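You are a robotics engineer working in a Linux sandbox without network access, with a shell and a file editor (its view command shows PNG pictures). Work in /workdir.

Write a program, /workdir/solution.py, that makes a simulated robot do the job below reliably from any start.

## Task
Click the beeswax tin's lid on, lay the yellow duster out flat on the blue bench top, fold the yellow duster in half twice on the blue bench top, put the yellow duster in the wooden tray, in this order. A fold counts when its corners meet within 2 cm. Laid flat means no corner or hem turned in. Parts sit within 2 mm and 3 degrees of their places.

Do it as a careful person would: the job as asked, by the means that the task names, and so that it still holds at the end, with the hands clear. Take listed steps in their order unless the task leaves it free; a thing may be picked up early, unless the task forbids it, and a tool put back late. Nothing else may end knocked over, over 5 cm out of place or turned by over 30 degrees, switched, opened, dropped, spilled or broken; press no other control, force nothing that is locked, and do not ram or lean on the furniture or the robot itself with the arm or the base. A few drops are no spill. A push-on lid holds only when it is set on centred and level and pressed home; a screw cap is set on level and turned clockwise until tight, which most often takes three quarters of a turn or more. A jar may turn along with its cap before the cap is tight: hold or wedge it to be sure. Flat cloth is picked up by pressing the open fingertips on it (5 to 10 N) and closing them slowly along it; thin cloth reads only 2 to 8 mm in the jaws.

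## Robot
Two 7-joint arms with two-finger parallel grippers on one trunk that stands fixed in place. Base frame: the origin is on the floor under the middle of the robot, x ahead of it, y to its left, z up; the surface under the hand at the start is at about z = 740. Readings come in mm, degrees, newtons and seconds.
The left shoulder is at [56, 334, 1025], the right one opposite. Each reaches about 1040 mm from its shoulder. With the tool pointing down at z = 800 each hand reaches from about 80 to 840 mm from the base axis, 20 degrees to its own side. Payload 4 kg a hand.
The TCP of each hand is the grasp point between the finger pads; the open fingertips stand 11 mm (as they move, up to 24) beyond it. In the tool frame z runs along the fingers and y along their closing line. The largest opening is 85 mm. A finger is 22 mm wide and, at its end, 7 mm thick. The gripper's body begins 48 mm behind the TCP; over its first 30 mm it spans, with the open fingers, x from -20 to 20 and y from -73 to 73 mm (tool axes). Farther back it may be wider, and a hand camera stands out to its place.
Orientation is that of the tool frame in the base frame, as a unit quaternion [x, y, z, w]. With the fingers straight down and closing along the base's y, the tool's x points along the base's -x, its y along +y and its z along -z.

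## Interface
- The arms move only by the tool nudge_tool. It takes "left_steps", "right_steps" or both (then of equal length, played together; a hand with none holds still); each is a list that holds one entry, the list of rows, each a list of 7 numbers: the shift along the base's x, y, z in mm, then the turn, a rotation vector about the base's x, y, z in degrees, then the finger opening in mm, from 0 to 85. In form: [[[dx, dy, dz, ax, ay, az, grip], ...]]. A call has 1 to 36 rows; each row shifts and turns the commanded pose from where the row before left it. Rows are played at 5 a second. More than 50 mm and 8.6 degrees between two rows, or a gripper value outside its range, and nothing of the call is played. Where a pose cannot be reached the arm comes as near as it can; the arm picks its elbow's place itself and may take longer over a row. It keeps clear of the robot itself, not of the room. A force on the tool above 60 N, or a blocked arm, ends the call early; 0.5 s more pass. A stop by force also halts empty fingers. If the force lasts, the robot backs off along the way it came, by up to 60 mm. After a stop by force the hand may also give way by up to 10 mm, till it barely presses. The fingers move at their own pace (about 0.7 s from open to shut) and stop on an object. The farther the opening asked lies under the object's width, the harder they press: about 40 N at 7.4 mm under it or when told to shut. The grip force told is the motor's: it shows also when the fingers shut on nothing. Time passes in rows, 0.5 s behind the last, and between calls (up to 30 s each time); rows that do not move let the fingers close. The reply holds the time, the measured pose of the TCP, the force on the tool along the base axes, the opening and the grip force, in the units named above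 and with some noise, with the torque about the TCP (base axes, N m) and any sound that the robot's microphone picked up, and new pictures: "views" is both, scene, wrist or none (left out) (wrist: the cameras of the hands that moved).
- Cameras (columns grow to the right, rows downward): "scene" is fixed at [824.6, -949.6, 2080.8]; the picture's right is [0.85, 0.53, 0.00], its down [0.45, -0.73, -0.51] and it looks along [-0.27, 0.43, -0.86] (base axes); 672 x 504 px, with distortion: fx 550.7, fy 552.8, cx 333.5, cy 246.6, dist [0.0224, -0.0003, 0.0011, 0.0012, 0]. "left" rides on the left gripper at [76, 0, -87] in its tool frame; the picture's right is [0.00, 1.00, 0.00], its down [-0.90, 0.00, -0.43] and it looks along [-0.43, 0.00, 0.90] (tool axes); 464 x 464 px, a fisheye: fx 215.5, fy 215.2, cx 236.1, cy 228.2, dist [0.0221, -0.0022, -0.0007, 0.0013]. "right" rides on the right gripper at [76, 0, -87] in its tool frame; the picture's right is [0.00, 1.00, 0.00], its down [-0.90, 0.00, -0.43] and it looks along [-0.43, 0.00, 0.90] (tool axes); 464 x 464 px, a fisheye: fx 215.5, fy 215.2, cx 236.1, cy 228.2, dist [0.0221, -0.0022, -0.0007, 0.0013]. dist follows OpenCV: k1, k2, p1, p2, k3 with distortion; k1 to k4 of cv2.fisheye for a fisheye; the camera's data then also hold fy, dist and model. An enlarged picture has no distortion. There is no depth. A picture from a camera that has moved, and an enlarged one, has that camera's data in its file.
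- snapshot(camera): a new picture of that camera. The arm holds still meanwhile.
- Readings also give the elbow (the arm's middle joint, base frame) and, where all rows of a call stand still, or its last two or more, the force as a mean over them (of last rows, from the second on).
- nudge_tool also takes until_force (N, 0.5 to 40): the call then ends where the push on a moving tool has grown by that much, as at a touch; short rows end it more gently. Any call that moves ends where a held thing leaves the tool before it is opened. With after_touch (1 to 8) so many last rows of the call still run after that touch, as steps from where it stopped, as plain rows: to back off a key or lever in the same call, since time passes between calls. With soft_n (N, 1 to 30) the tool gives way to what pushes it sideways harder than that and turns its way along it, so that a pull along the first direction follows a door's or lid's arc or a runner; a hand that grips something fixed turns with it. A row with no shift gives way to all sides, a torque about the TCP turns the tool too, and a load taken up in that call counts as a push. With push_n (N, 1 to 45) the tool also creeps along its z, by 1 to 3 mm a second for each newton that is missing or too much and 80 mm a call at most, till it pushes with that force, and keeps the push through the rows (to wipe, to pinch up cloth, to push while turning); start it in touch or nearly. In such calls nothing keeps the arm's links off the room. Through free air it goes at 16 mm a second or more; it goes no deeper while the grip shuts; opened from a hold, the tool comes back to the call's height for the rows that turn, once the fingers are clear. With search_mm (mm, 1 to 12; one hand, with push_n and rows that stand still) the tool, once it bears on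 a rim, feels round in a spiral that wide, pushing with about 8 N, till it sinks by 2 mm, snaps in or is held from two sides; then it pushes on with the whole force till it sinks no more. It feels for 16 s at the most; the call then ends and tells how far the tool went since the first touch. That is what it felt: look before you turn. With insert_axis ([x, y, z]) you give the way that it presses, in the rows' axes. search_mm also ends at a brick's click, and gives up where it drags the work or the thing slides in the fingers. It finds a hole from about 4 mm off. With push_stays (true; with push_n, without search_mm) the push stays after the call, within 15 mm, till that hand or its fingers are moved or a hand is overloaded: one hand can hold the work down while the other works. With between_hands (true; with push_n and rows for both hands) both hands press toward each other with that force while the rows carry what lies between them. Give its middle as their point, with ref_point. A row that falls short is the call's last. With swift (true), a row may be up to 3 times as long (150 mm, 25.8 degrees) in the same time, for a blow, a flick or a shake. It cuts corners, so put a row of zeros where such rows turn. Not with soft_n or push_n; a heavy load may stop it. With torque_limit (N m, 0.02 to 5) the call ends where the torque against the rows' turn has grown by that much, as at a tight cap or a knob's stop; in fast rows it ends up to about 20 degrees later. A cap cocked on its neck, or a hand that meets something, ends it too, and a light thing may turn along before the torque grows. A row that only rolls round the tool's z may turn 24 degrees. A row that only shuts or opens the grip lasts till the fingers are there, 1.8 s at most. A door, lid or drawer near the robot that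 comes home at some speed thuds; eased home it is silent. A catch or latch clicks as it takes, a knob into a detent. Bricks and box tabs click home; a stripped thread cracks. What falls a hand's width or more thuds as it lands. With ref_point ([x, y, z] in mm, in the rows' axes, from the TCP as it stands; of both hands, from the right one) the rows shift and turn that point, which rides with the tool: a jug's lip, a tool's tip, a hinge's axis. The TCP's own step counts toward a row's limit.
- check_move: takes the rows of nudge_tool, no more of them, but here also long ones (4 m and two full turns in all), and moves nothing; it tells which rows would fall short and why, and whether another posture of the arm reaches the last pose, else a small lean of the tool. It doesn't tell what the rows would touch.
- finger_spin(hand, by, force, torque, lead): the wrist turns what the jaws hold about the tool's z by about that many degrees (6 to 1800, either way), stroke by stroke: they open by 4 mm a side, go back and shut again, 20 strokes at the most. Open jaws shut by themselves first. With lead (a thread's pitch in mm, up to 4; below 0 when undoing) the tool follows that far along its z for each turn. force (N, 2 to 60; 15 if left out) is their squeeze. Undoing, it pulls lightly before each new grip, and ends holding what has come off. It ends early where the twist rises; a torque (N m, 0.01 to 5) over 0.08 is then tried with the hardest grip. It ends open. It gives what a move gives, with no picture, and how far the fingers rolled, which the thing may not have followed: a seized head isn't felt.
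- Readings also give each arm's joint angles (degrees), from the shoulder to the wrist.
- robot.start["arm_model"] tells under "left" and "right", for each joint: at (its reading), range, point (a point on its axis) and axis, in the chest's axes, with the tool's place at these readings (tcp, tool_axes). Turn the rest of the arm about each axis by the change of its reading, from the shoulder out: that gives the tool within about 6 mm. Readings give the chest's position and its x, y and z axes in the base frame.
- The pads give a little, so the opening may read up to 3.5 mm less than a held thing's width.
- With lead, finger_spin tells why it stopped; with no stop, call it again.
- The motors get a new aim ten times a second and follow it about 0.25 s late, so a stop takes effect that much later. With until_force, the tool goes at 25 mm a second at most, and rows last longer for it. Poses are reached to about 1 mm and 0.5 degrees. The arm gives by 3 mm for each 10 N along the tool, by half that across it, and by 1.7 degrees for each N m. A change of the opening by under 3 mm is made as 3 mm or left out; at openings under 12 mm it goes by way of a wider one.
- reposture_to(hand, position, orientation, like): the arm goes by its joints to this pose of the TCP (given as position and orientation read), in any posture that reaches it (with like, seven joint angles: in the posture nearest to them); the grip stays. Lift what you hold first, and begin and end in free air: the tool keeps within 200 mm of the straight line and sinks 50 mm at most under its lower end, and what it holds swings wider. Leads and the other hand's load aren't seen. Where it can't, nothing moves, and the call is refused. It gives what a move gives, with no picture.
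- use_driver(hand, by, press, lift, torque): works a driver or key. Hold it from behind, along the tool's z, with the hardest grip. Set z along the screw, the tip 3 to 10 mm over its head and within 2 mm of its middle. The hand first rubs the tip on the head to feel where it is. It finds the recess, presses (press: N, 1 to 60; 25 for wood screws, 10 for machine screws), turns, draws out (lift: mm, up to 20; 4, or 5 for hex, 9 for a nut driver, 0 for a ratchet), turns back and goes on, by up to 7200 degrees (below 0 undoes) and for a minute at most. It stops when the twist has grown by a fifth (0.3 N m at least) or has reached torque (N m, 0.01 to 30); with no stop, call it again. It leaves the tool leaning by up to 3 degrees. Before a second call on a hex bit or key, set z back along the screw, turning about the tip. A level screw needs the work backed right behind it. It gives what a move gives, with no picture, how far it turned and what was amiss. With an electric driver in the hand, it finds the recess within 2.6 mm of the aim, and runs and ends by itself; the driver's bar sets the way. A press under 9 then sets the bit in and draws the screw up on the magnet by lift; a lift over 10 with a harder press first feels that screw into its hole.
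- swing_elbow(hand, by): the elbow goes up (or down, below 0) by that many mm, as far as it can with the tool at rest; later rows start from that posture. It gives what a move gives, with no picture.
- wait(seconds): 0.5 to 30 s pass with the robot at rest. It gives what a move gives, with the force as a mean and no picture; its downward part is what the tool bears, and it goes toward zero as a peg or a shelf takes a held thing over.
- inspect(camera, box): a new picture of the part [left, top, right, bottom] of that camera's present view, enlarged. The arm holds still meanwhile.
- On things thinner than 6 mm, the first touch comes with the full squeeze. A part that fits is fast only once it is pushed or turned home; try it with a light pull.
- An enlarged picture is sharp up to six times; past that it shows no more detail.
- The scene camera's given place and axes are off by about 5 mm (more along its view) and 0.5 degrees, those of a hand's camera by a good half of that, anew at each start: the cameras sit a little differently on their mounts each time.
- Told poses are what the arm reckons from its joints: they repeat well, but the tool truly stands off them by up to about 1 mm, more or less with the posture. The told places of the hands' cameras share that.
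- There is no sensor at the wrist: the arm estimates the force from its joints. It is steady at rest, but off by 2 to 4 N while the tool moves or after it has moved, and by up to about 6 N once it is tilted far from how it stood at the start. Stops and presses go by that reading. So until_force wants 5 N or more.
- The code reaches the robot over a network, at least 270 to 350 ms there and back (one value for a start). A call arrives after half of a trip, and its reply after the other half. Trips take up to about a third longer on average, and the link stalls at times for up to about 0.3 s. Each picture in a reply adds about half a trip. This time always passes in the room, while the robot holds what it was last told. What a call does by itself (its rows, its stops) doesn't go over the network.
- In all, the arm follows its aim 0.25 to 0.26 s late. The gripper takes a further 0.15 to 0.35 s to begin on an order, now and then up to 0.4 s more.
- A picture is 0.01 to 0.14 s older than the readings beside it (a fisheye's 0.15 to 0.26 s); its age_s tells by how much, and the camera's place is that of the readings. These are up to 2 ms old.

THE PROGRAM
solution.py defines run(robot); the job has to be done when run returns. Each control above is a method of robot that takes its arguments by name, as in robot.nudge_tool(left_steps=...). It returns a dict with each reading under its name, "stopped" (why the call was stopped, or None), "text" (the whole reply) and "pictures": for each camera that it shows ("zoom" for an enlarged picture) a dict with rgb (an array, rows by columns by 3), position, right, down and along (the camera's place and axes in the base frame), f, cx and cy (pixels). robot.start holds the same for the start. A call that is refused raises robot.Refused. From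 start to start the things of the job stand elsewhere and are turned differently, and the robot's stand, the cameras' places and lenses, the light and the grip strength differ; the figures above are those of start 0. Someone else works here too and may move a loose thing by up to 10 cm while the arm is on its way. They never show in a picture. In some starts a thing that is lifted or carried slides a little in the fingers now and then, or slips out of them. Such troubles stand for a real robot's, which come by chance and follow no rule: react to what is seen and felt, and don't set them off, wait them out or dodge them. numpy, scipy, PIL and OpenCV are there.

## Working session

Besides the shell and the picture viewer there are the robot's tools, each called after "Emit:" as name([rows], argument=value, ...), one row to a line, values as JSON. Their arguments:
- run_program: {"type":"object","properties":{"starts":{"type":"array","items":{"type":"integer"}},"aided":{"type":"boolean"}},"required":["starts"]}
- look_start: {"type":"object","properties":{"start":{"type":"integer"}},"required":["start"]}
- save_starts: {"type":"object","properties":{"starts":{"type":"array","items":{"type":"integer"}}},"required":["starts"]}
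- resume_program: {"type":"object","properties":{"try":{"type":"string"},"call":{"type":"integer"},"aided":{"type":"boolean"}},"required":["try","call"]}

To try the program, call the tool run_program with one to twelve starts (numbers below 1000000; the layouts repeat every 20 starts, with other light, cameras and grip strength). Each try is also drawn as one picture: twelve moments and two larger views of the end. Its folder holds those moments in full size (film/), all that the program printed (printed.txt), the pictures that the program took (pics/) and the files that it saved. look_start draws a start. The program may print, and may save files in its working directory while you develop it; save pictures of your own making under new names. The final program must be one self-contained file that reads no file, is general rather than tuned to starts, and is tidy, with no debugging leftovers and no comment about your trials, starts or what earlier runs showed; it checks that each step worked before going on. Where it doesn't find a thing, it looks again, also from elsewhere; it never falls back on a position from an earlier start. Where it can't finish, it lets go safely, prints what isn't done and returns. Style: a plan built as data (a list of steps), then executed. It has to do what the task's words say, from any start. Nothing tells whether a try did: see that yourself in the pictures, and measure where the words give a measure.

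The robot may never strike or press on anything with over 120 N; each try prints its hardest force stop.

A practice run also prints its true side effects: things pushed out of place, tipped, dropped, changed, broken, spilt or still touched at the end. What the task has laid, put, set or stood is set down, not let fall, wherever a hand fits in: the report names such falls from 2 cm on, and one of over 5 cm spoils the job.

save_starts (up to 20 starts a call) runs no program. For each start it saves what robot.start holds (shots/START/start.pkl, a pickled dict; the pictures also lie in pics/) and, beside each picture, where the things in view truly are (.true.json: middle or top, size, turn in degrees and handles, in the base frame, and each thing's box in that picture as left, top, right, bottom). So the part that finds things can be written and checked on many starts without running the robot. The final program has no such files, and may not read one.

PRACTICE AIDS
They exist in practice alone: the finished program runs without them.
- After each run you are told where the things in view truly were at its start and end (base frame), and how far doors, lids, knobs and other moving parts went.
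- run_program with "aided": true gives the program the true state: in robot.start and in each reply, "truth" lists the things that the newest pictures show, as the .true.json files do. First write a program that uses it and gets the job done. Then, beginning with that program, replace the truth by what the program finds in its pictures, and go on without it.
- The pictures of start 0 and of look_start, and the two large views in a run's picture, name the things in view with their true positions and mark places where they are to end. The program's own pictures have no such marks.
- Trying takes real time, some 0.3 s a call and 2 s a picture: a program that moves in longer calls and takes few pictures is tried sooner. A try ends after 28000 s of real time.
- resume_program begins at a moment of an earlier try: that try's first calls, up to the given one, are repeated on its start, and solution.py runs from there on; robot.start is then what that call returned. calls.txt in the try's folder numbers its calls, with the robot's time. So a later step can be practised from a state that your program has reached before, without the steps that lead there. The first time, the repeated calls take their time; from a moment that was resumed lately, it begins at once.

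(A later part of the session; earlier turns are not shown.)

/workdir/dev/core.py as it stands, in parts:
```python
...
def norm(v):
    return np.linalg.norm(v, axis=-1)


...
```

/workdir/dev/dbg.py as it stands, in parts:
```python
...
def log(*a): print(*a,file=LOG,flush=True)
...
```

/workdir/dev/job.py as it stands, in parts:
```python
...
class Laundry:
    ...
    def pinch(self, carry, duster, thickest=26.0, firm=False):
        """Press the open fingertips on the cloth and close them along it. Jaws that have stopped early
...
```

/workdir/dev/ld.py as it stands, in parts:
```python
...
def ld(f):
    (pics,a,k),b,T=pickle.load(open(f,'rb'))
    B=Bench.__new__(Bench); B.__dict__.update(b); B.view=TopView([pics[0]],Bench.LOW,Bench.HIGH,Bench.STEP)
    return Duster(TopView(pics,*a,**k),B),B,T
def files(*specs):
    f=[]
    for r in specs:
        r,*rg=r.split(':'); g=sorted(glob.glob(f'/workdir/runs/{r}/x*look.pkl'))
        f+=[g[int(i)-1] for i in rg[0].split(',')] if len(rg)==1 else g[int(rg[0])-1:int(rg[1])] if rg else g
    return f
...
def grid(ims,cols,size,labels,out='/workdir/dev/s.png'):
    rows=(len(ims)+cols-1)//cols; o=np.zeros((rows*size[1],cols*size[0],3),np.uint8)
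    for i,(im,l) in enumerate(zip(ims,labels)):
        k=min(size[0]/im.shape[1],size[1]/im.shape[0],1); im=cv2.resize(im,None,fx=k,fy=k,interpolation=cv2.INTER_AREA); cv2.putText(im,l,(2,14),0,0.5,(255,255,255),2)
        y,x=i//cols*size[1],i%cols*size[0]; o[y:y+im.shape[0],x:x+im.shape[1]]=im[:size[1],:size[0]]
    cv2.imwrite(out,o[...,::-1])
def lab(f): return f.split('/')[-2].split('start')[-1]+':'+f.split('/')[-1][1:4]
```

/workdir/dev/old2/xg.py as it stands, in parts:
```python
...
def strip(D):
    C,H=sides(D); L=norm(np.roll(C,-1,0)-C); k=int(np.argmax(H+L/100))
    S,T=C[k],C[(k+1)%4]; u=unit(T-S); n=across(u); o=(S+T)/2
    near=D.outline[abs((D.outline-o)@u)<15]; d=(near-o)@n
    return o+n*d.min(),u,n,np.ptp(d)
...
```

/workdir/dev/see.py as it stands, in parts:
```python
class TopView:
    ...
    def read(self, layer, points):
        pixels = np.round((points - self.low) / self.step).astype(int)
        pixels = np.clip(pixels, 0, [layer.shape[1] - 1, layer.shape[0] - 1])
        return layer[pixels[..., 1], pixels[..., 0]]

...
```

```bash
cd /workdir/dev; cat > t31.py <<'E'
import re,glob,ast,numpy as np,sys
np.set_printoptions(precision=0,suppress=True,linewidth=200,formatter={'float':lambda v:'%4.0f'%v})
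def cl(l): return np.array(ast.literal_eval(l.split('cloth ')[1].split(' top')[0]),float)
def mx(c): return np.linalg.norm(c[:,None]-c[None],axis=-1).max()
for run in sys.argv[1:]:
  for d in sorted(glob.glob(f'/workdir/runs/{run}_start*')):
    L=open(d+'/log.txt').read().split('\n'); cur=None; order=None
    for i,l in enumerate(L):
        if 'cloth [[' in l and 'SEEN' in L[i-1]: cur=cl(l); n=L[i-1].split()[1][1:4]
        if 'CARRY' not in l: continue
        kind=l.split()[1]; j=next((k for k in range(i,len(L)) if 'SEEN' in L[k]),None)
        if j is None or kind not in('fold_once','fold_again','put_away'): continue
        turn=float(l.split()[3]); a=np.radians(turn); Rm=np.array([[np.cos(a),-np.sin(a)],[np.sin(a),np.cos(a)]])
        t=(cur[:,:2]-cur[:,:2].mean(0))@Rm.T
        if kind=='fold_once': outer=t[:,0]<0; continue
        S=[(L[k].split()[1],cl(L[k+1])) for k in range(i,j) if 'SPY' in L[k] and 'cloth' in L[k+1]]+[('look',cl(L[j+1]))]
        if kind=='fold_again':
            up=t[:,0]<0
            try: order=[int(np.flatnonzero((up==u)&(outer==o))[0]) for u,o in((1,1),(1,0),(0,0),(0,1))]
            except IndexError: continue
            out=[]
            for tag,c in S:
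                if tag=='pinch':
                    m=((c[:,:2]-cur[:,:2])@Rm.T)[order]; out.append('drawn in %s'%(m[:,0]*[1,1,-1,-1]))
                else: out.append('%s %s'%(tag,-(c-c.mean(0))[order,0]))
            print(d[-11:],n,'fold2',*out,'=> %.0f'%mx(S[-1][1]))
        elif order:
            out=['before %s'%t[order,1]]
            for tag,c in S:
                if tag=='pinch': out.append('drawn in %s'%(-((c[:,:2]-cur[:,:2])@Rm.T)[order,1]))
                elif tag!='end': out.append('%s %s'%(tag,(c-c.mean(0))[order,1]))
            g=[re.findall(r' g(\S+)',x)[1] for x in L[i:j] if x.startswith('[pinch]')]
            print(d[-11:],n,'   tow',*out,'=> %.0f'%mx(S[-1][1]),g)
E
python3 t31.py 045 046 047 | grep fold2;  python3 t31.py 045 046 047 | grep tow
```

```text
045_start41 006 fold2 drawn in [  19   17   21   21] landed [  -0    6    1   -7] look [  -0    6    2   -8] => 18
045_start42 007 fold2 drawn in [  36   36   37   37] landed [  -2   -2   15  -10] look [  -2   -3   15  -10] => 30
045_start43 012 fold2 drawn in [  33   19   25   24] landed [  -7    7    6   -6] look [  -6    7    5   -7] => 18
045_start44 010 fold2 drawn in [  29   25   35   36] landed [  -1   12   -1   -9] look [  -2   12   -0  -10] => 21
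045_start45 008 fold2 drawn in [  32   28   19   23] landed [  -2   -4   13   -6] look [  -2   -4   13   -6] => 27
045_start46 006 fold2 drawn in [  34   33   35   35] landed [   4    3   -1   -7] look [   4    3   -1   -6] => 11
045_start47 009 fold2 drawn in [  15    8   28   32] landed [ -13   23   24  -35] look [ -13   24   25  -35] => 99
045_start49 009 fold2 drawn in [  15   14   20   20] landed [  -0    5   -3   -2] look [  -1    3   -2   -1] => 34
045_start50 006 fold2 drawn in [  51   36   39   38] landed [  -9    4    5   -0] look [  -8    4    6   -0] => 21
045_start51 009 fold2 drawn in [  18   17   30   33] landed [ -19   26   23  -30] look [ -20   26   24  -30] => 105
046_start52 011 fold2 drawn in [  45   34   38   38] landed [   4    6   -2   -8] look [  -2    7   -0   -5] => 13
046_start53 011 fold2 drawn in [  32   32   29   47] landed [  -7   -6   28  -15] look [  -7   -6   28  -15] => 63
046_start54 006 fold2 drawn in [  36   36   24   31] landed [  -3   -3   19  -13] look [  -3   -3   19  -13] => 44
046_start54 012 fold2 drawn in [  34   33   28   32] landed [  -4   -2   15   -9] look [  -3   -2   15   -9] => 30
046_start56 008 fold2 drawn in [  56   37   38   38] landed [ -10    6    4   -0] look [ -11    6    5   -1] => 29
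046_start57 007 fold2 drawn in [  36   36   38   38] landed [   3    1    2   -7] look [   3    1    3   -7] => 11
046_start58 007 fold2 drawn in [  38   35   37   37] landed [  -3    7    4   -7] look [  -3    6    3   -7] => 16
046_start61 008 fold2 drawn in [  36   38   38   49] landed [   7    6    3  -16] look [   6    6    4  -15] => 23
046_start62 010 fold2 drawn in [  45   43   38   38] landed [   7    8   -6   -8] look [   7    8   -6   -8] => 19
046_start63 010 fold2 drawn in [  32   27   42   46] landed [  -5   19   -3  -10] look [  -5   19   -3  -10] => 33
047_start66 016 fold2 drawn in [  32   33   32   43] landed [   8   10   -2  -16] look [   7   10   -1  -16] => 28
047_start67 017 fold2 drawn in [  37   36   35   34] landed [   5    6   -2   -8] look [   4    6   -2   -8] => 43
047_start69 007 fold2 drawn in [  37   28   34   33] landed [   2   10   -6   -8] look [   3   10   -5   -8] => 19
047_start70 009 fold2 drawn in [  33   19   28   35] landed [   6   22   23  -52] look [   4   24   24  -51] => 76
047_start70 016 fold2 drawn in [  29   22   38   39] landed [   2    8   -0   -8] look [   2    8   -0   -8] => 16
047_start71 019 fold2 drawn in [  54   37   37   37] landed [ -10    5    6   -1] look [ -10    5    5   -1] => 16
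047_start72 008 fold2 drawn in [  36   36   34   32] landed [   3    4   -0   -6] look [   2    4   -0   -6] => 18
047_start73 009 fold2 drawn in [  35   37   39   39] landed [   6   12    2  -20] look [   0   12    4  -17] => 34
047_start74 017 fold2 drawn in [  57   36   37   36] landed [ -10    6    7   -2] look [ -10    6    7   -3] => 20
045_start41 007    tow before [  -1    7    2   -8] drawn in [  -3   -8   -8   -8] landed [ -14    4    4    4] look [ -14    4    4    5] => 24 ['11.9/26.7', '8.1/33.9']
045_start42 008    tow before [   9    7  -11   -5] drawn in [  -3   -5  -10  -12] landed [  -5   -5  -21   30] look [  -4   -5  -20   30] => 65 ['25.6/4.3', '10.8/20.2', '10.4/18.9']
045_start43 013    tow before [  -1   -1   -5    7] drawn in [  -9   -5   -6   -6] landed [  -4   -8  -10   23] look [  -4   -8  -11   22] => 37 ['10.8/16.1', '6.0/19.1', '7.1/3.1', '7.1/3.3', '7.1/4.0', '7.1/3.5']
045_start44 011    tow before [  -2   11   -0  -10] drawn in [ -11  -11  -11  -11] landed [  -5    5    0   -1] look [  -8    7    1    0] => 15 ['6.1/22.9', '4.6/40.3']
045_start45 009    tow before [  -2   -4   13   -6] drawn in [   4    5    1    2] landed [  -7   -6   11    3] look [  -8   -7   11    3] => 28 ['28.1/9.4', '10.8/30.9', '10.8/31.3']
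045_start46 007    tow before [   4    3   -1   -6] drawn in [ -16  -16  -16  -15] landed [ -20    5    6    8] look [ -20    6    6    8] => 31 ['23.2/7.1', '13.9/41.4', '13.6/40.6']
045_start50 007    tow before [  12   -4   -4   -4] drawn in [  -7  -11  -10  -11] landed [   3   -2   -2    0] look [   3   -1   -1   -0] => 8 ['12.7/21.0', '8.7/24.5', '12.0/10.4', '4.4/34.9']
046_start52 012    tow before [  -2    7    0   -5] drawn in [  -5   -9  -10  -10] landed [ -16    6    4    6] look [ -15    5    4    5] => 23 ['36.5/7.4', '8.0/30.8', '7.2/28.7']
046_start54 015    tow before [  -4   -1   15   -9] drawn in [  -2   -3   -4   -3] landed [ -18   -4   16    6] look [ -20   -4   17    7] => 46 ['35.2/6.9', '10.0/20.7', '9.2/18.5']
046_start56 011    tow before [  -7    6    3   -2] drawn in [   1   -1   -1   -1] landed [ -10    3    3    3] look [ -11    4    4    4] => 23 ['22.1/13.3', '5.9/23.2', '5.9/22.7', '7.3/4.0', '5.9/28.4']
046_start57 008    tow before [   3    1    3   -7] drawn in [  -4   -4   -2   -2] landed [  -4   -5   -3   11] look [  -4   -5   -3   11] => 16 ['17.3/7.4', '11.5/21.6']
046_start58 008    tow before [  -3    6    3   -7] drawn in [ -16  -13  -12  -11] landed [  -1    3    0   -3] look [  -3    4    1   -3] => 13 ['18.0/0.0', '6.8/18.7', '17.2/0.2', '6.5/15.8', '6.8/11.3', '6.8/11.3']
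046_start61 009    tow before [   6    6    4  -16] drawn in [  -4   -5   -5   -6] landed [   3    3    0   -6] look [   2    4    0   -6] => 14 ['29.3/5.8', '12.7/24.0', '7.7/25.1']
046_start62 011    tow before [   6    7   -5   -8] drawn in [   2    2   -3   -3] landed [   0   -2   -1    2] look [   0   -2   -1    2] => 17 ['20.4/9.9', '9.6/22.7', '8.4/19.5', '10.4/10.2', '8.4/19.7', '10.8/9.2', '8.8/19.1']
046_start63 013    tow before [  -7   19   -3   -9] drawn in [   4   -6  -20  -21] landed [ -14   13   -1    2] look [ -18   14    0    3] => 51 ['22.8/15.1', '6.8/19.9', '6.8/19.5', '8.0/6.9', '8.4/3.5', '8.8/2.9', '6.4/23.2']
047_start66 017    tow before [   7   10   -1  -16] drawn in [  -6   -7   -7   -7] landed [   3    8    0  -12] look [   2    7    1  -11] => 19 ['25.2/7.8', '12.7/31.7', '13.3/31.9']
047_start70 017    tow before [   2    8   -1   -8] drawn in [ -12  -14  -14  -15] landed [  -5   10   -1   -3] look [ -10   10    1   -2] => 22 ['24.4/16.8', '11.5/28.8', '11.1/26.6', '13.2/7.1', '10.5/29.1']
047_start71 020    tow before [ -10    5    5   -1] drawn in [  -9   -6   -6   -6] landed [  -5    3    3   -1] look [  -8    4    4    0] => 11 ['26.4/12.3', '8.4/33.3', '7.2/30.3']
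047_start72 009    tow before [   2    4   -0   -7] drawn in [   1   -6   -7   -6] landed [  -8    6    2    0] look [  -9    5    3    1] => 21 ['10.9/31.0', '4.8/34.8']
047_start74 018    tow before [ -10    6    7   -3] drawn in [  -4   -5   -5   -6] landed [ -17    1    6    9] look [ -20   -2    9   12] => 33 ['12.4/31.7', '10.4/36.9']
```

```bash
cd /workdir/dev; cat > t32.py <<'E'
from ld import *
ims=[];Ls=[]
for spec in sys.argv[1:]:
  for f in files(spec):
    D,B,T=ld(f); c=np.array(T['yellow duster']['own_corners']); v=D.view
    im=v.rgb.copy(); px=lambda p:tuple(int(a) for a in np.round((np.asarray(p)[:2]-v.low)/v.step))
    for i,p in enumerate(c): cv2.circle(im,px(p),1,(0,0,0),-1)
    im=cv2.resize(up(im),None,fx=1.3,fy=1.3)
    ims.append(im); Ls.append(lab(f)+' %.0f top %d'%(norm(c[:,None]-c).max(),T['yellow duster']['top_z']-740))
grid(ims,6,(320,350),Ls)
E
python3 t32.py 047_start66:16,17,18 047_start70:16,17,18 047_start71:19,20,21 047_start72:8,9,10 047_start74:17,18,19 046_start52:11,12,13 047_start67:17,18 047_start69:7,8 047_start70:9,10 047_start73:9,10 046_start57:8,9 046_start58:8,9
```

```text
(no output)
```

View /workdir/dev/s.png

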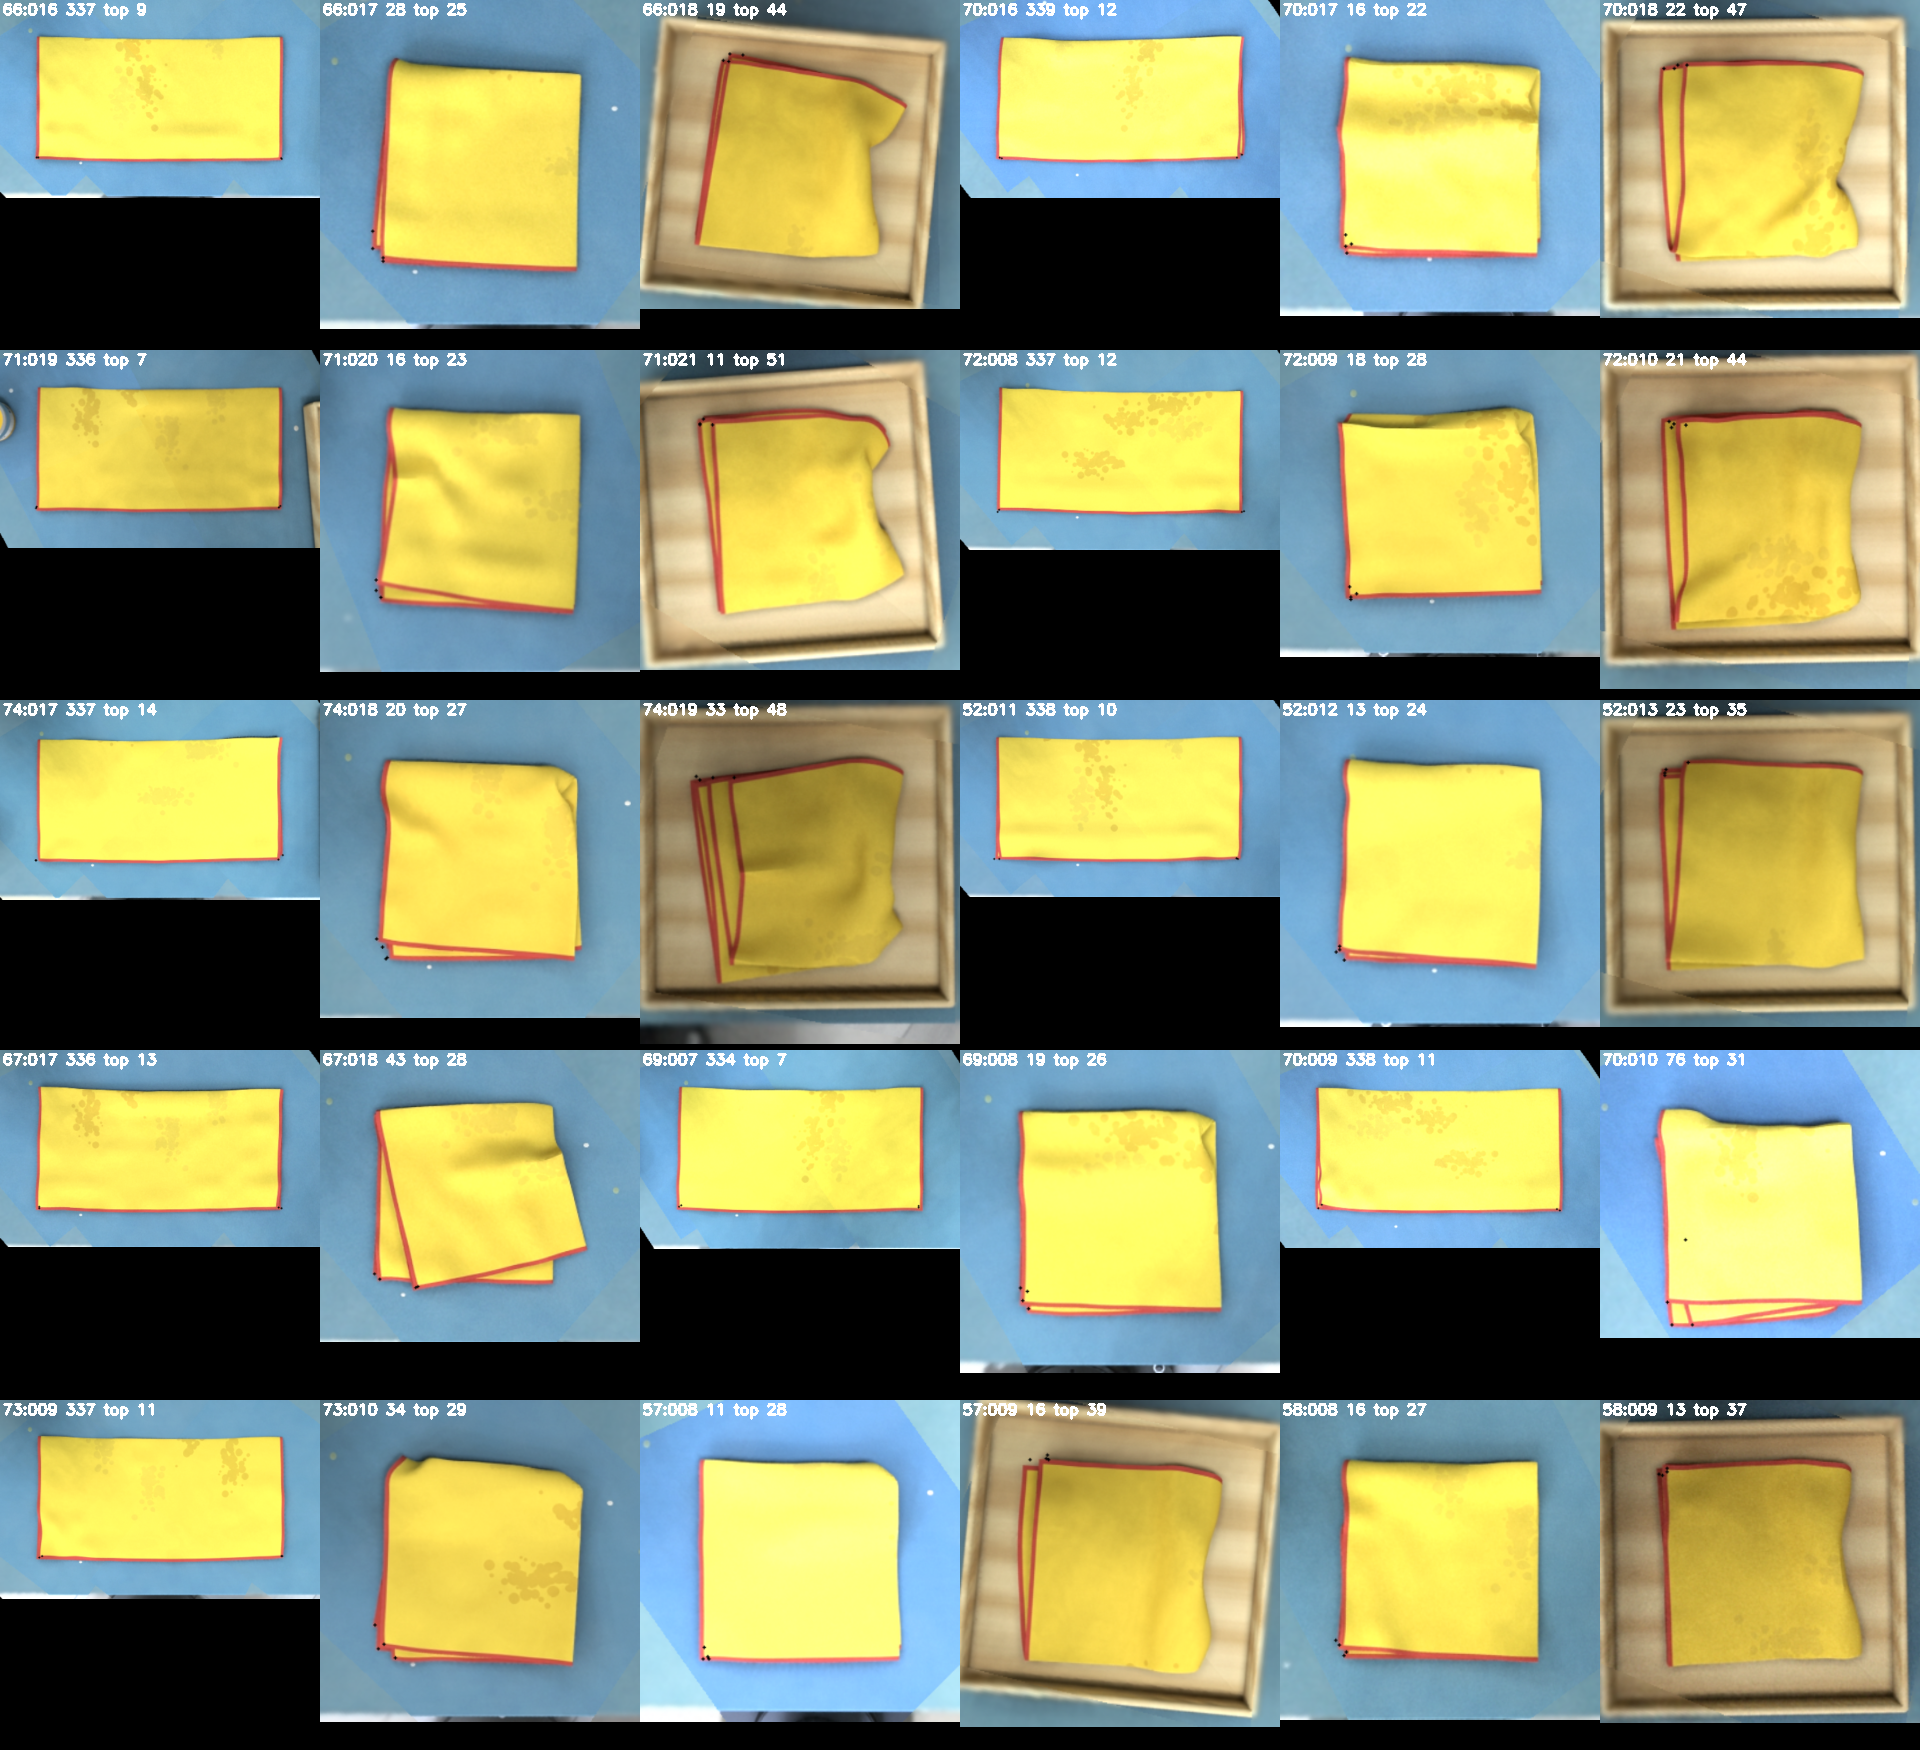

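```bash
cd /workdir/dev; cat > t33.py <<'E'
import re,glob,ast,numpy as np,sys
np.set_printoptions(precision=0,suppress=True,linewidth=200,formatter={'float':lambda v:'%4.0f'%v})
def cl(l): return np.array(ast.literal_eval(l.split('cloth ')[1].split(' top')[0]),float)
for run in sys.argv[1:]:
  for d in sorted(glob.glob(f'/workdir/runs/{run}_start*')):
    L=open(d+'/log.txt').read().split('\n'); cur=None
    for i,l in enumerate(L):
        if 'cloth [[' in l and 'SEEN' in L[i-1]: cur=cl(l); n=L[i-1].split()[1][1:4]
        if 'CARRY fold_once' not in l: continue
        j=next((k for k in range(i,len(L)) if 'SEEN' in L[k]),None)
        if j is None: continue
        turn=float(l.split()[3]); a=np.radians(turn); Rm=np.array([[np.cos(a),-np.sin(a)],[np.sin(a),np.cos(a)]])
        t=(cur[:,:2]-cur[:,:2].mean(0))@Rm.T
        S=[(L[k].split()[1],cl(L[k+1])) for k in range(i,j) if 'SPY' in L[k] and 'cloth' in L[k+1]]+[('look',cl(L[j+1]))]
        o=[int(np.flatnonzero((t[:,0]*u>0)&(t[:,1]*s>0))[0]) for s in (1,-1) for u in (-1,1)]
        B=np.array([np.array(b.split(),float) for b in re.findall(r'bite \[(.*?)\]',l)])
        off=[((B[k]-(cur[o[2*k],:2]+cur[o[2*k+1],:2])/2)@Rm.T)*[1,(-1,1)[k]] for k in (0,1)]
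        out=['off/inset',*off]
        for tag,c in S:
            if tag=='pinch': out.append('drawn in %s'%(((c[:,:2]-cur[:,:2])@Rm.T)[o,0]*[1,-1,1,-1]))
            else: out.append('%s %s%s'%(tag,(c[o[0]]-c[o[1]])[:2],(c[o[2]]-c[o[3]])[:2]))
        print(d[-11:],n,*out)
E
python3 t33.py 044 045 046 047
```

```text
044_start23 005 off/inset [  -4   25] [  -2   20] look [  -1   -6][   0   -5]
044_start24 007 off/inset [   5   23] [   5   18] look [   5  -11][  -6    0]
044_start25 006 off/inset [  -3   23] [  -4   26] look [  19   12][   0   15]
044_start26 007 off/inset [  -1   24] [  -3   21] look [   0   -5][   2   -2]
044_start27 007 off/inset [   0   25] [   3   26] look [   3   -3][   2   -1]
044_start28 006 off/inset [  -1   21] [   1   22] look [  -1   -2][  -3   -1]
044_start30 005 off/inset [   0   22] [  -3   19] look [  -6  -10][   0   -2]
044_start30 012 off/inset [   7   14] [   1   16] look [  -1    1][  -3    1]
044_start31 010 off/inset [  -2   23] [  -6   19] look [  -1    3][   0    5]
044_start33 008 off/inset [   2   19] [  -3   25] look [  -1    0][   0    2]
044_start34 005 off/inset [   1   24] [   1   20] look [   2   -7][   1   -3]
044_start35 008 off/inset [  -4   16] [  -4   26] look [  -7   -6][   0   -5]
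044_start38 006 off/inset [   0   22] [  -1   25] look [   1    1][   2    3]
045_start40 006 off/inset [   2   22] [  -0   23] look [  -1   23][ -63   19]
045_start40 011 off/inset [  -1   23] [  -1   25] look [   1  -16][  27  -14]
045_start41 005 off/inset [   1   24] [   2   21] look [   0   -1][  -2   -3]
045_start42 006 off/inset [  -2   21] [  -2   28] look [   0   -4][   0   -2]
045_start43 011 off/inset [   4   19] [  -1   22] look [  -1    3][   1    3]
045_start44 009 off/inset [  -3   22] [  -3   20] look [   2    1][   1    7]
045_start45 007 off/inset [  -4   24] [  -4   15] look [  -2   -5][   0   -3]
045_start46 005 off/inset [   1   25] [   0   20] look [   0    0][  -1   -2]
045_start47 008 off/inset [  -0   16] [  -2   21] look [   0   -4][   2   -3]
045_start48 005 off/inset [  -0   21] [   1   24] look [ -64  -40][  27  -44]
045_start49 008 off/inset [  -3   16] [   6   19] look [   8   -8][  -1    1]
045_start50 005 off/inset [   1   26] [   5   22] look [   0   -2][  -1   -3]
045_start51 008 off/inset [  -1   18] [  -4   25] look [  -2    4][   0    4]
046_start52 010 off/inset [   1   24] [   2   19] drawn in [  21   17   21   18] landed [   0   -7][   0    2] look [   0   -7][   1    2]
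046_start53 006 off/inset [   1   15] [  -5   19] drawn in [  49   17   18   19] landed [  22   15][   8   19] look [  23   15][   8   19]
046_start53 010 off/inset [  -1   21] [   3   23] drawn in [  19   19   21   19] landed [   1   -5][  -9  -10] look [   1   -5][  -9  -10]
046_start54 005 off/inset [   1   21] [  -1   23] drawn in [  21   18   20   20] landed [   0    0][   1    1] look [   0    0][   0    1]
046_start54 011 off/inset [  -1   19] [   6   11] drawn in [  20   22   21   21] landed [  -5  -12][   9   -1] look [  -5  -11][  10   -1]
046_start56 007 off/inset [  -9   20] [   4   16] drawn in [  18   21   20   20] landed [   8   -9][   2   -3] look [   7   -9][   2   -3]
046_start57 006 off/inset [  -1   20] [   3   18] drawn in [  20   19   21   19] landed [  -2   -2][  -3   -3] look [  -2   -2][  -3   -3]
046_start58 006 off/inset [   1   26] [   1   23] drawn in [  21   20   21   19] landed [  -2    2][  -6    5] look [  -2    2][  -6    5]
046_start61 007 off/inset [ -10   11] [  -2   27] drawn in [  20   19   19   20] landed [  12  -28][   0   -3] look [  12  -28][   0   -3]
046_start62 009 off/inset [   6   13] [  -3   23] drawn in [  19   20   18   21] landed [   3    0][   0    2] look [   3    0][   0    2]
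046_start63 009 off/inset [  -2   21] [  -7   20] drawn in [  20   20   19   22] landed [   1    5][   9   14] look [   1    5][   9   14]
047_start66 009 off/inset [  -2   21] [  -3   24] look [  24   25][ -20   22]
047_start66 015 off/inset [  -2   24] [  -3   24] look [   0   -2][   1    1]
047_start67 016 off/inset [  -2   21] [  -4   21] look [  -2    0][   1    4]
047_start68 006 off/inset [  -1   24] [   3   22] look [ -65  -22][  -2  -21]
047_start69 006 off/inset [  -3   21] [  -2   19] look [  -2    3][  -2    0]
047_start70 008 off/inset [  -4   19] [   2   20] look [   5   -5][  -2   -4]
047_start70 015 off/inset [  -1   20] [   1   20] look [   1    3][  -4    7]
047_start71 010 off/inset [  -4   26] [  -4   21] look [  -2    1][  26    0]
047_start71 018 off/inset [  -2   24] [  -3   20] look [  -2    1][  -2    2]
047_start72 007 off/inset [   1   23] [   0   30] look [  -3    2][  -1    3]
047_start73 008 off/inset [  -2   20] [  -1   23] look [   2   -4][   0    1]
047_start73 015 off/inset [  -4   21] [   0   24] look [  16    7][   0    9]
047_start74 008 off/inset [  -5   28] [  -2   22] look [  -2  -22][  31  -13]
047_start74 016 off/inset [  -3   30] [  -2   23] look [   0   -1][  -6    6]
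```

```bash
cd /workdir/dev; ls ../runs/047_start74/*.jpg; python3 - <<'E'
import cv2,glob,numpy as np
rows=[]
for r,n in (('047_start74','x018'),('047_start72','x009'),('047_start70','x017'),('047_start71','x020'),('047_start66','x017'),('046_start58','x008')):
    fs=sorted(glob.glob(f'/workdir/runs/{r}/{n}_s*.jpg'))[:3]
    ims=[cv2.resize(cv2.imread(f),(440,330)) for f in fs]
    while len(ims)<3: ims.append(np.zeros((330,440,3),np.uint8))
    cv2.putText(ims[0],r,(5,20),0,.7,(255,255,255),2); rows.append(np.hstack(ims))
cv2.imwrite('s.png',np.vstack(rows))
E
```

```text
../runs/047_start74/x017_s01_pinch.jpg
../runs/047_start74/x017_s02_landed.jpg
../runs/047_start74/x018_s03_pinch.jpg
../runs/047_start74/x018_s04_landed.jpg
../runs/047_start74/x018_s05_end.jpg
```

View /workdir/dev/s.png

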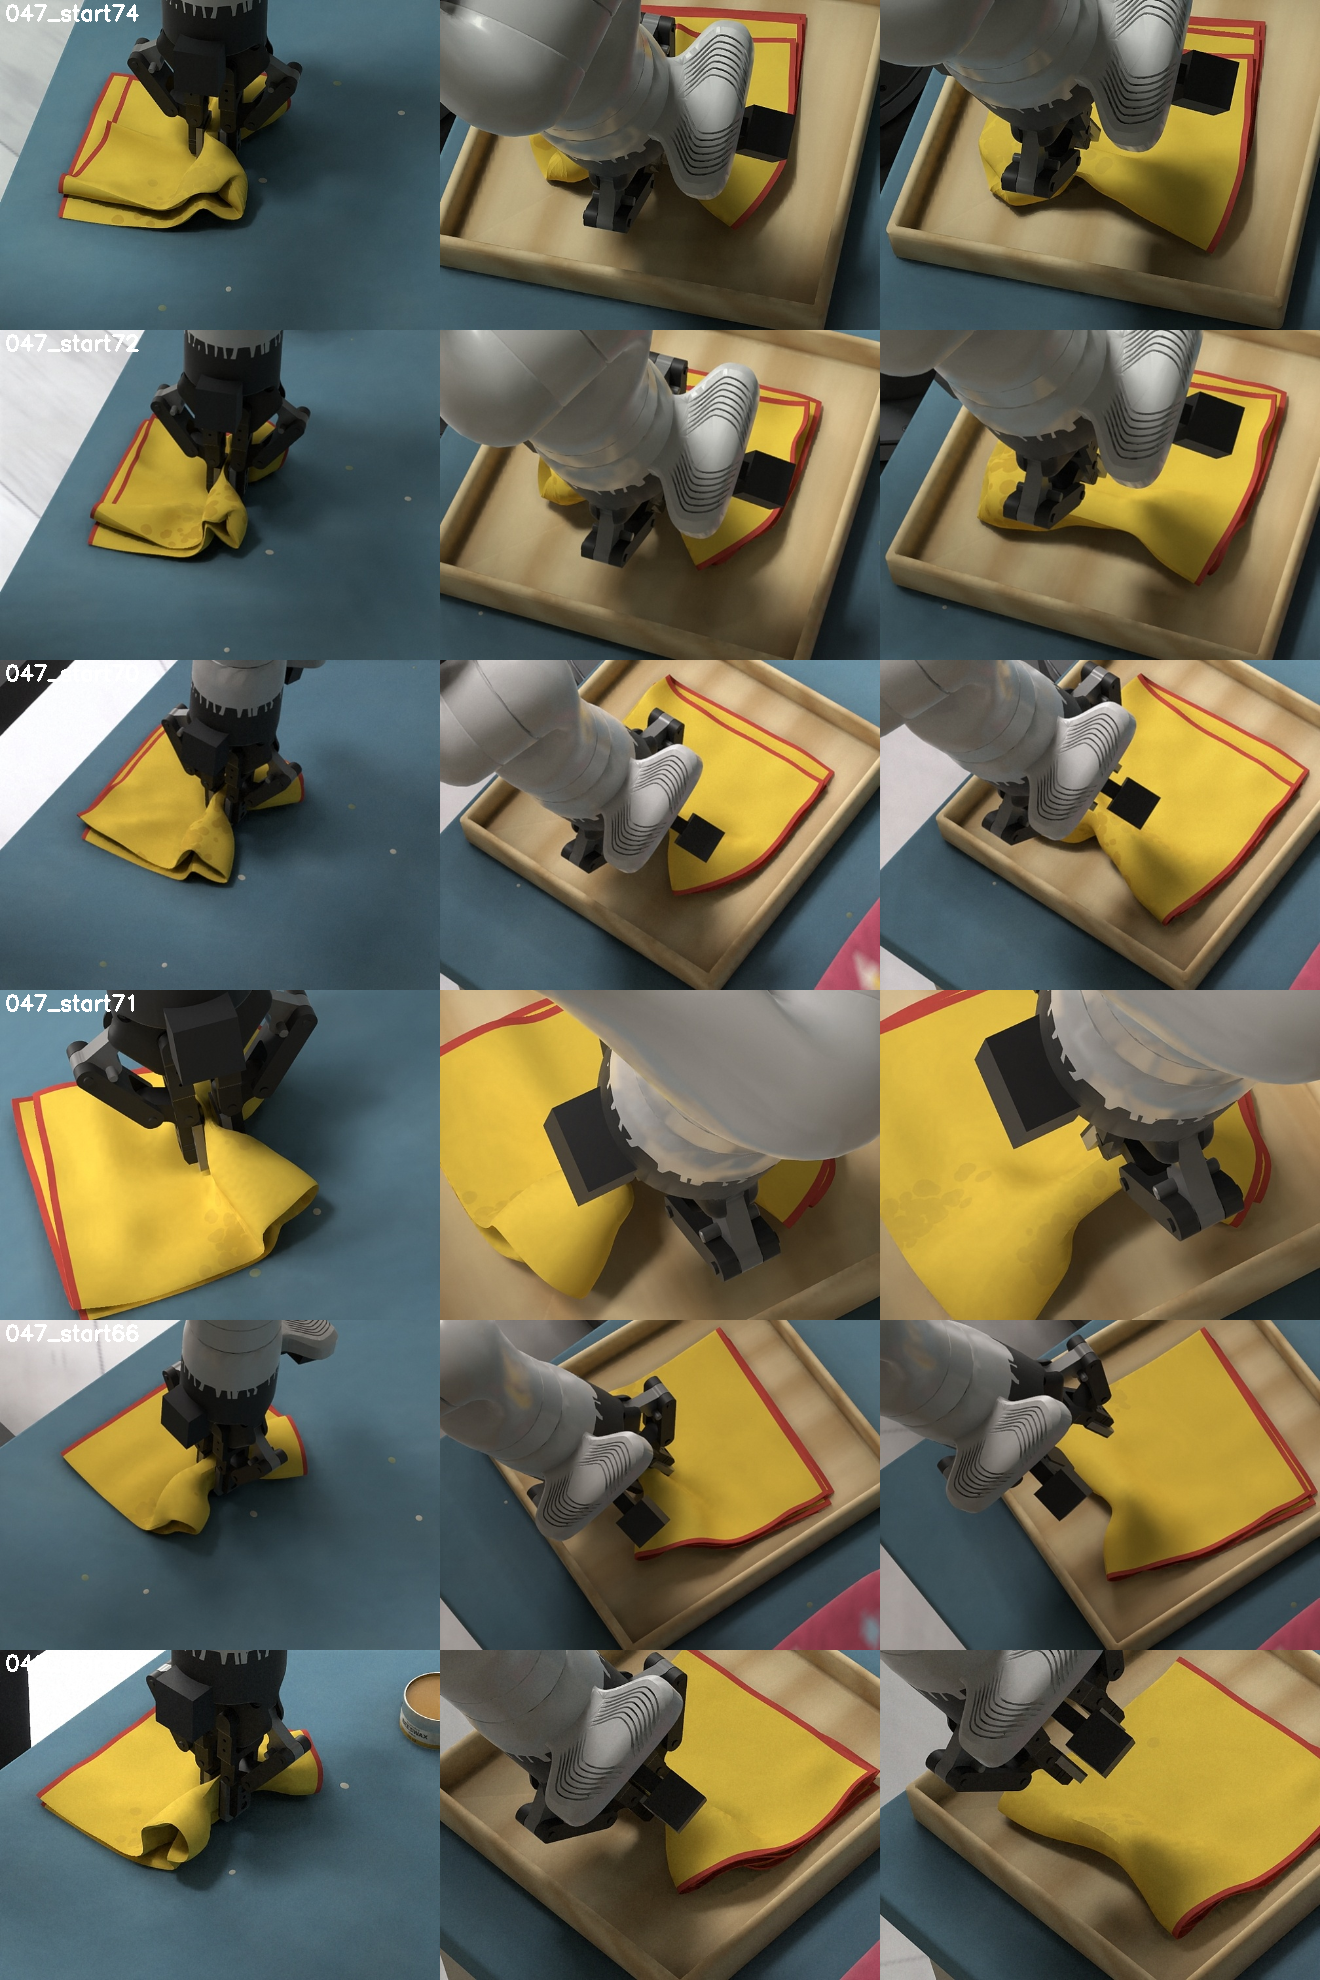

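```bash
cd /workdir/dev; python3 - <<'E'
import cv2,glob,numpy as np,subprocess,re
ims=[]
for l in subprocess.run('python3 t31.py 045 046 047|grep tow',shell=True,capture_output=True,text=True).stdout.strip().split('\n'):
    r,n=l.split()[:2]; f=sorted(glob.glob(f'/workdir/runs/{r}/x{n}_s*pinch.jpg'))
    if not f: continue
    A=[np.array(x.split(),float) for x in re.findall(r'\[([ \d-]+)\]',l)]
    im=cv2.resize(cv2.imread(f[0]),(480,360)); im=cv2.convertScaleAbs(im,alpha=1.3)
    cv2.putText(im,r[-2:]+' '+str((A[3]-A[0]).astype(int)),(5,20),0,.7,(255,255,255),2); ims.append(im)
while len(ims)%4: ims.append(ims[0]*0)
cv2.imwrite('s.png',np.vstack([np.hstack(ims[i:i+4]) for i in range(0,len(ims),4)]))
E
```

```text
(no output)
```

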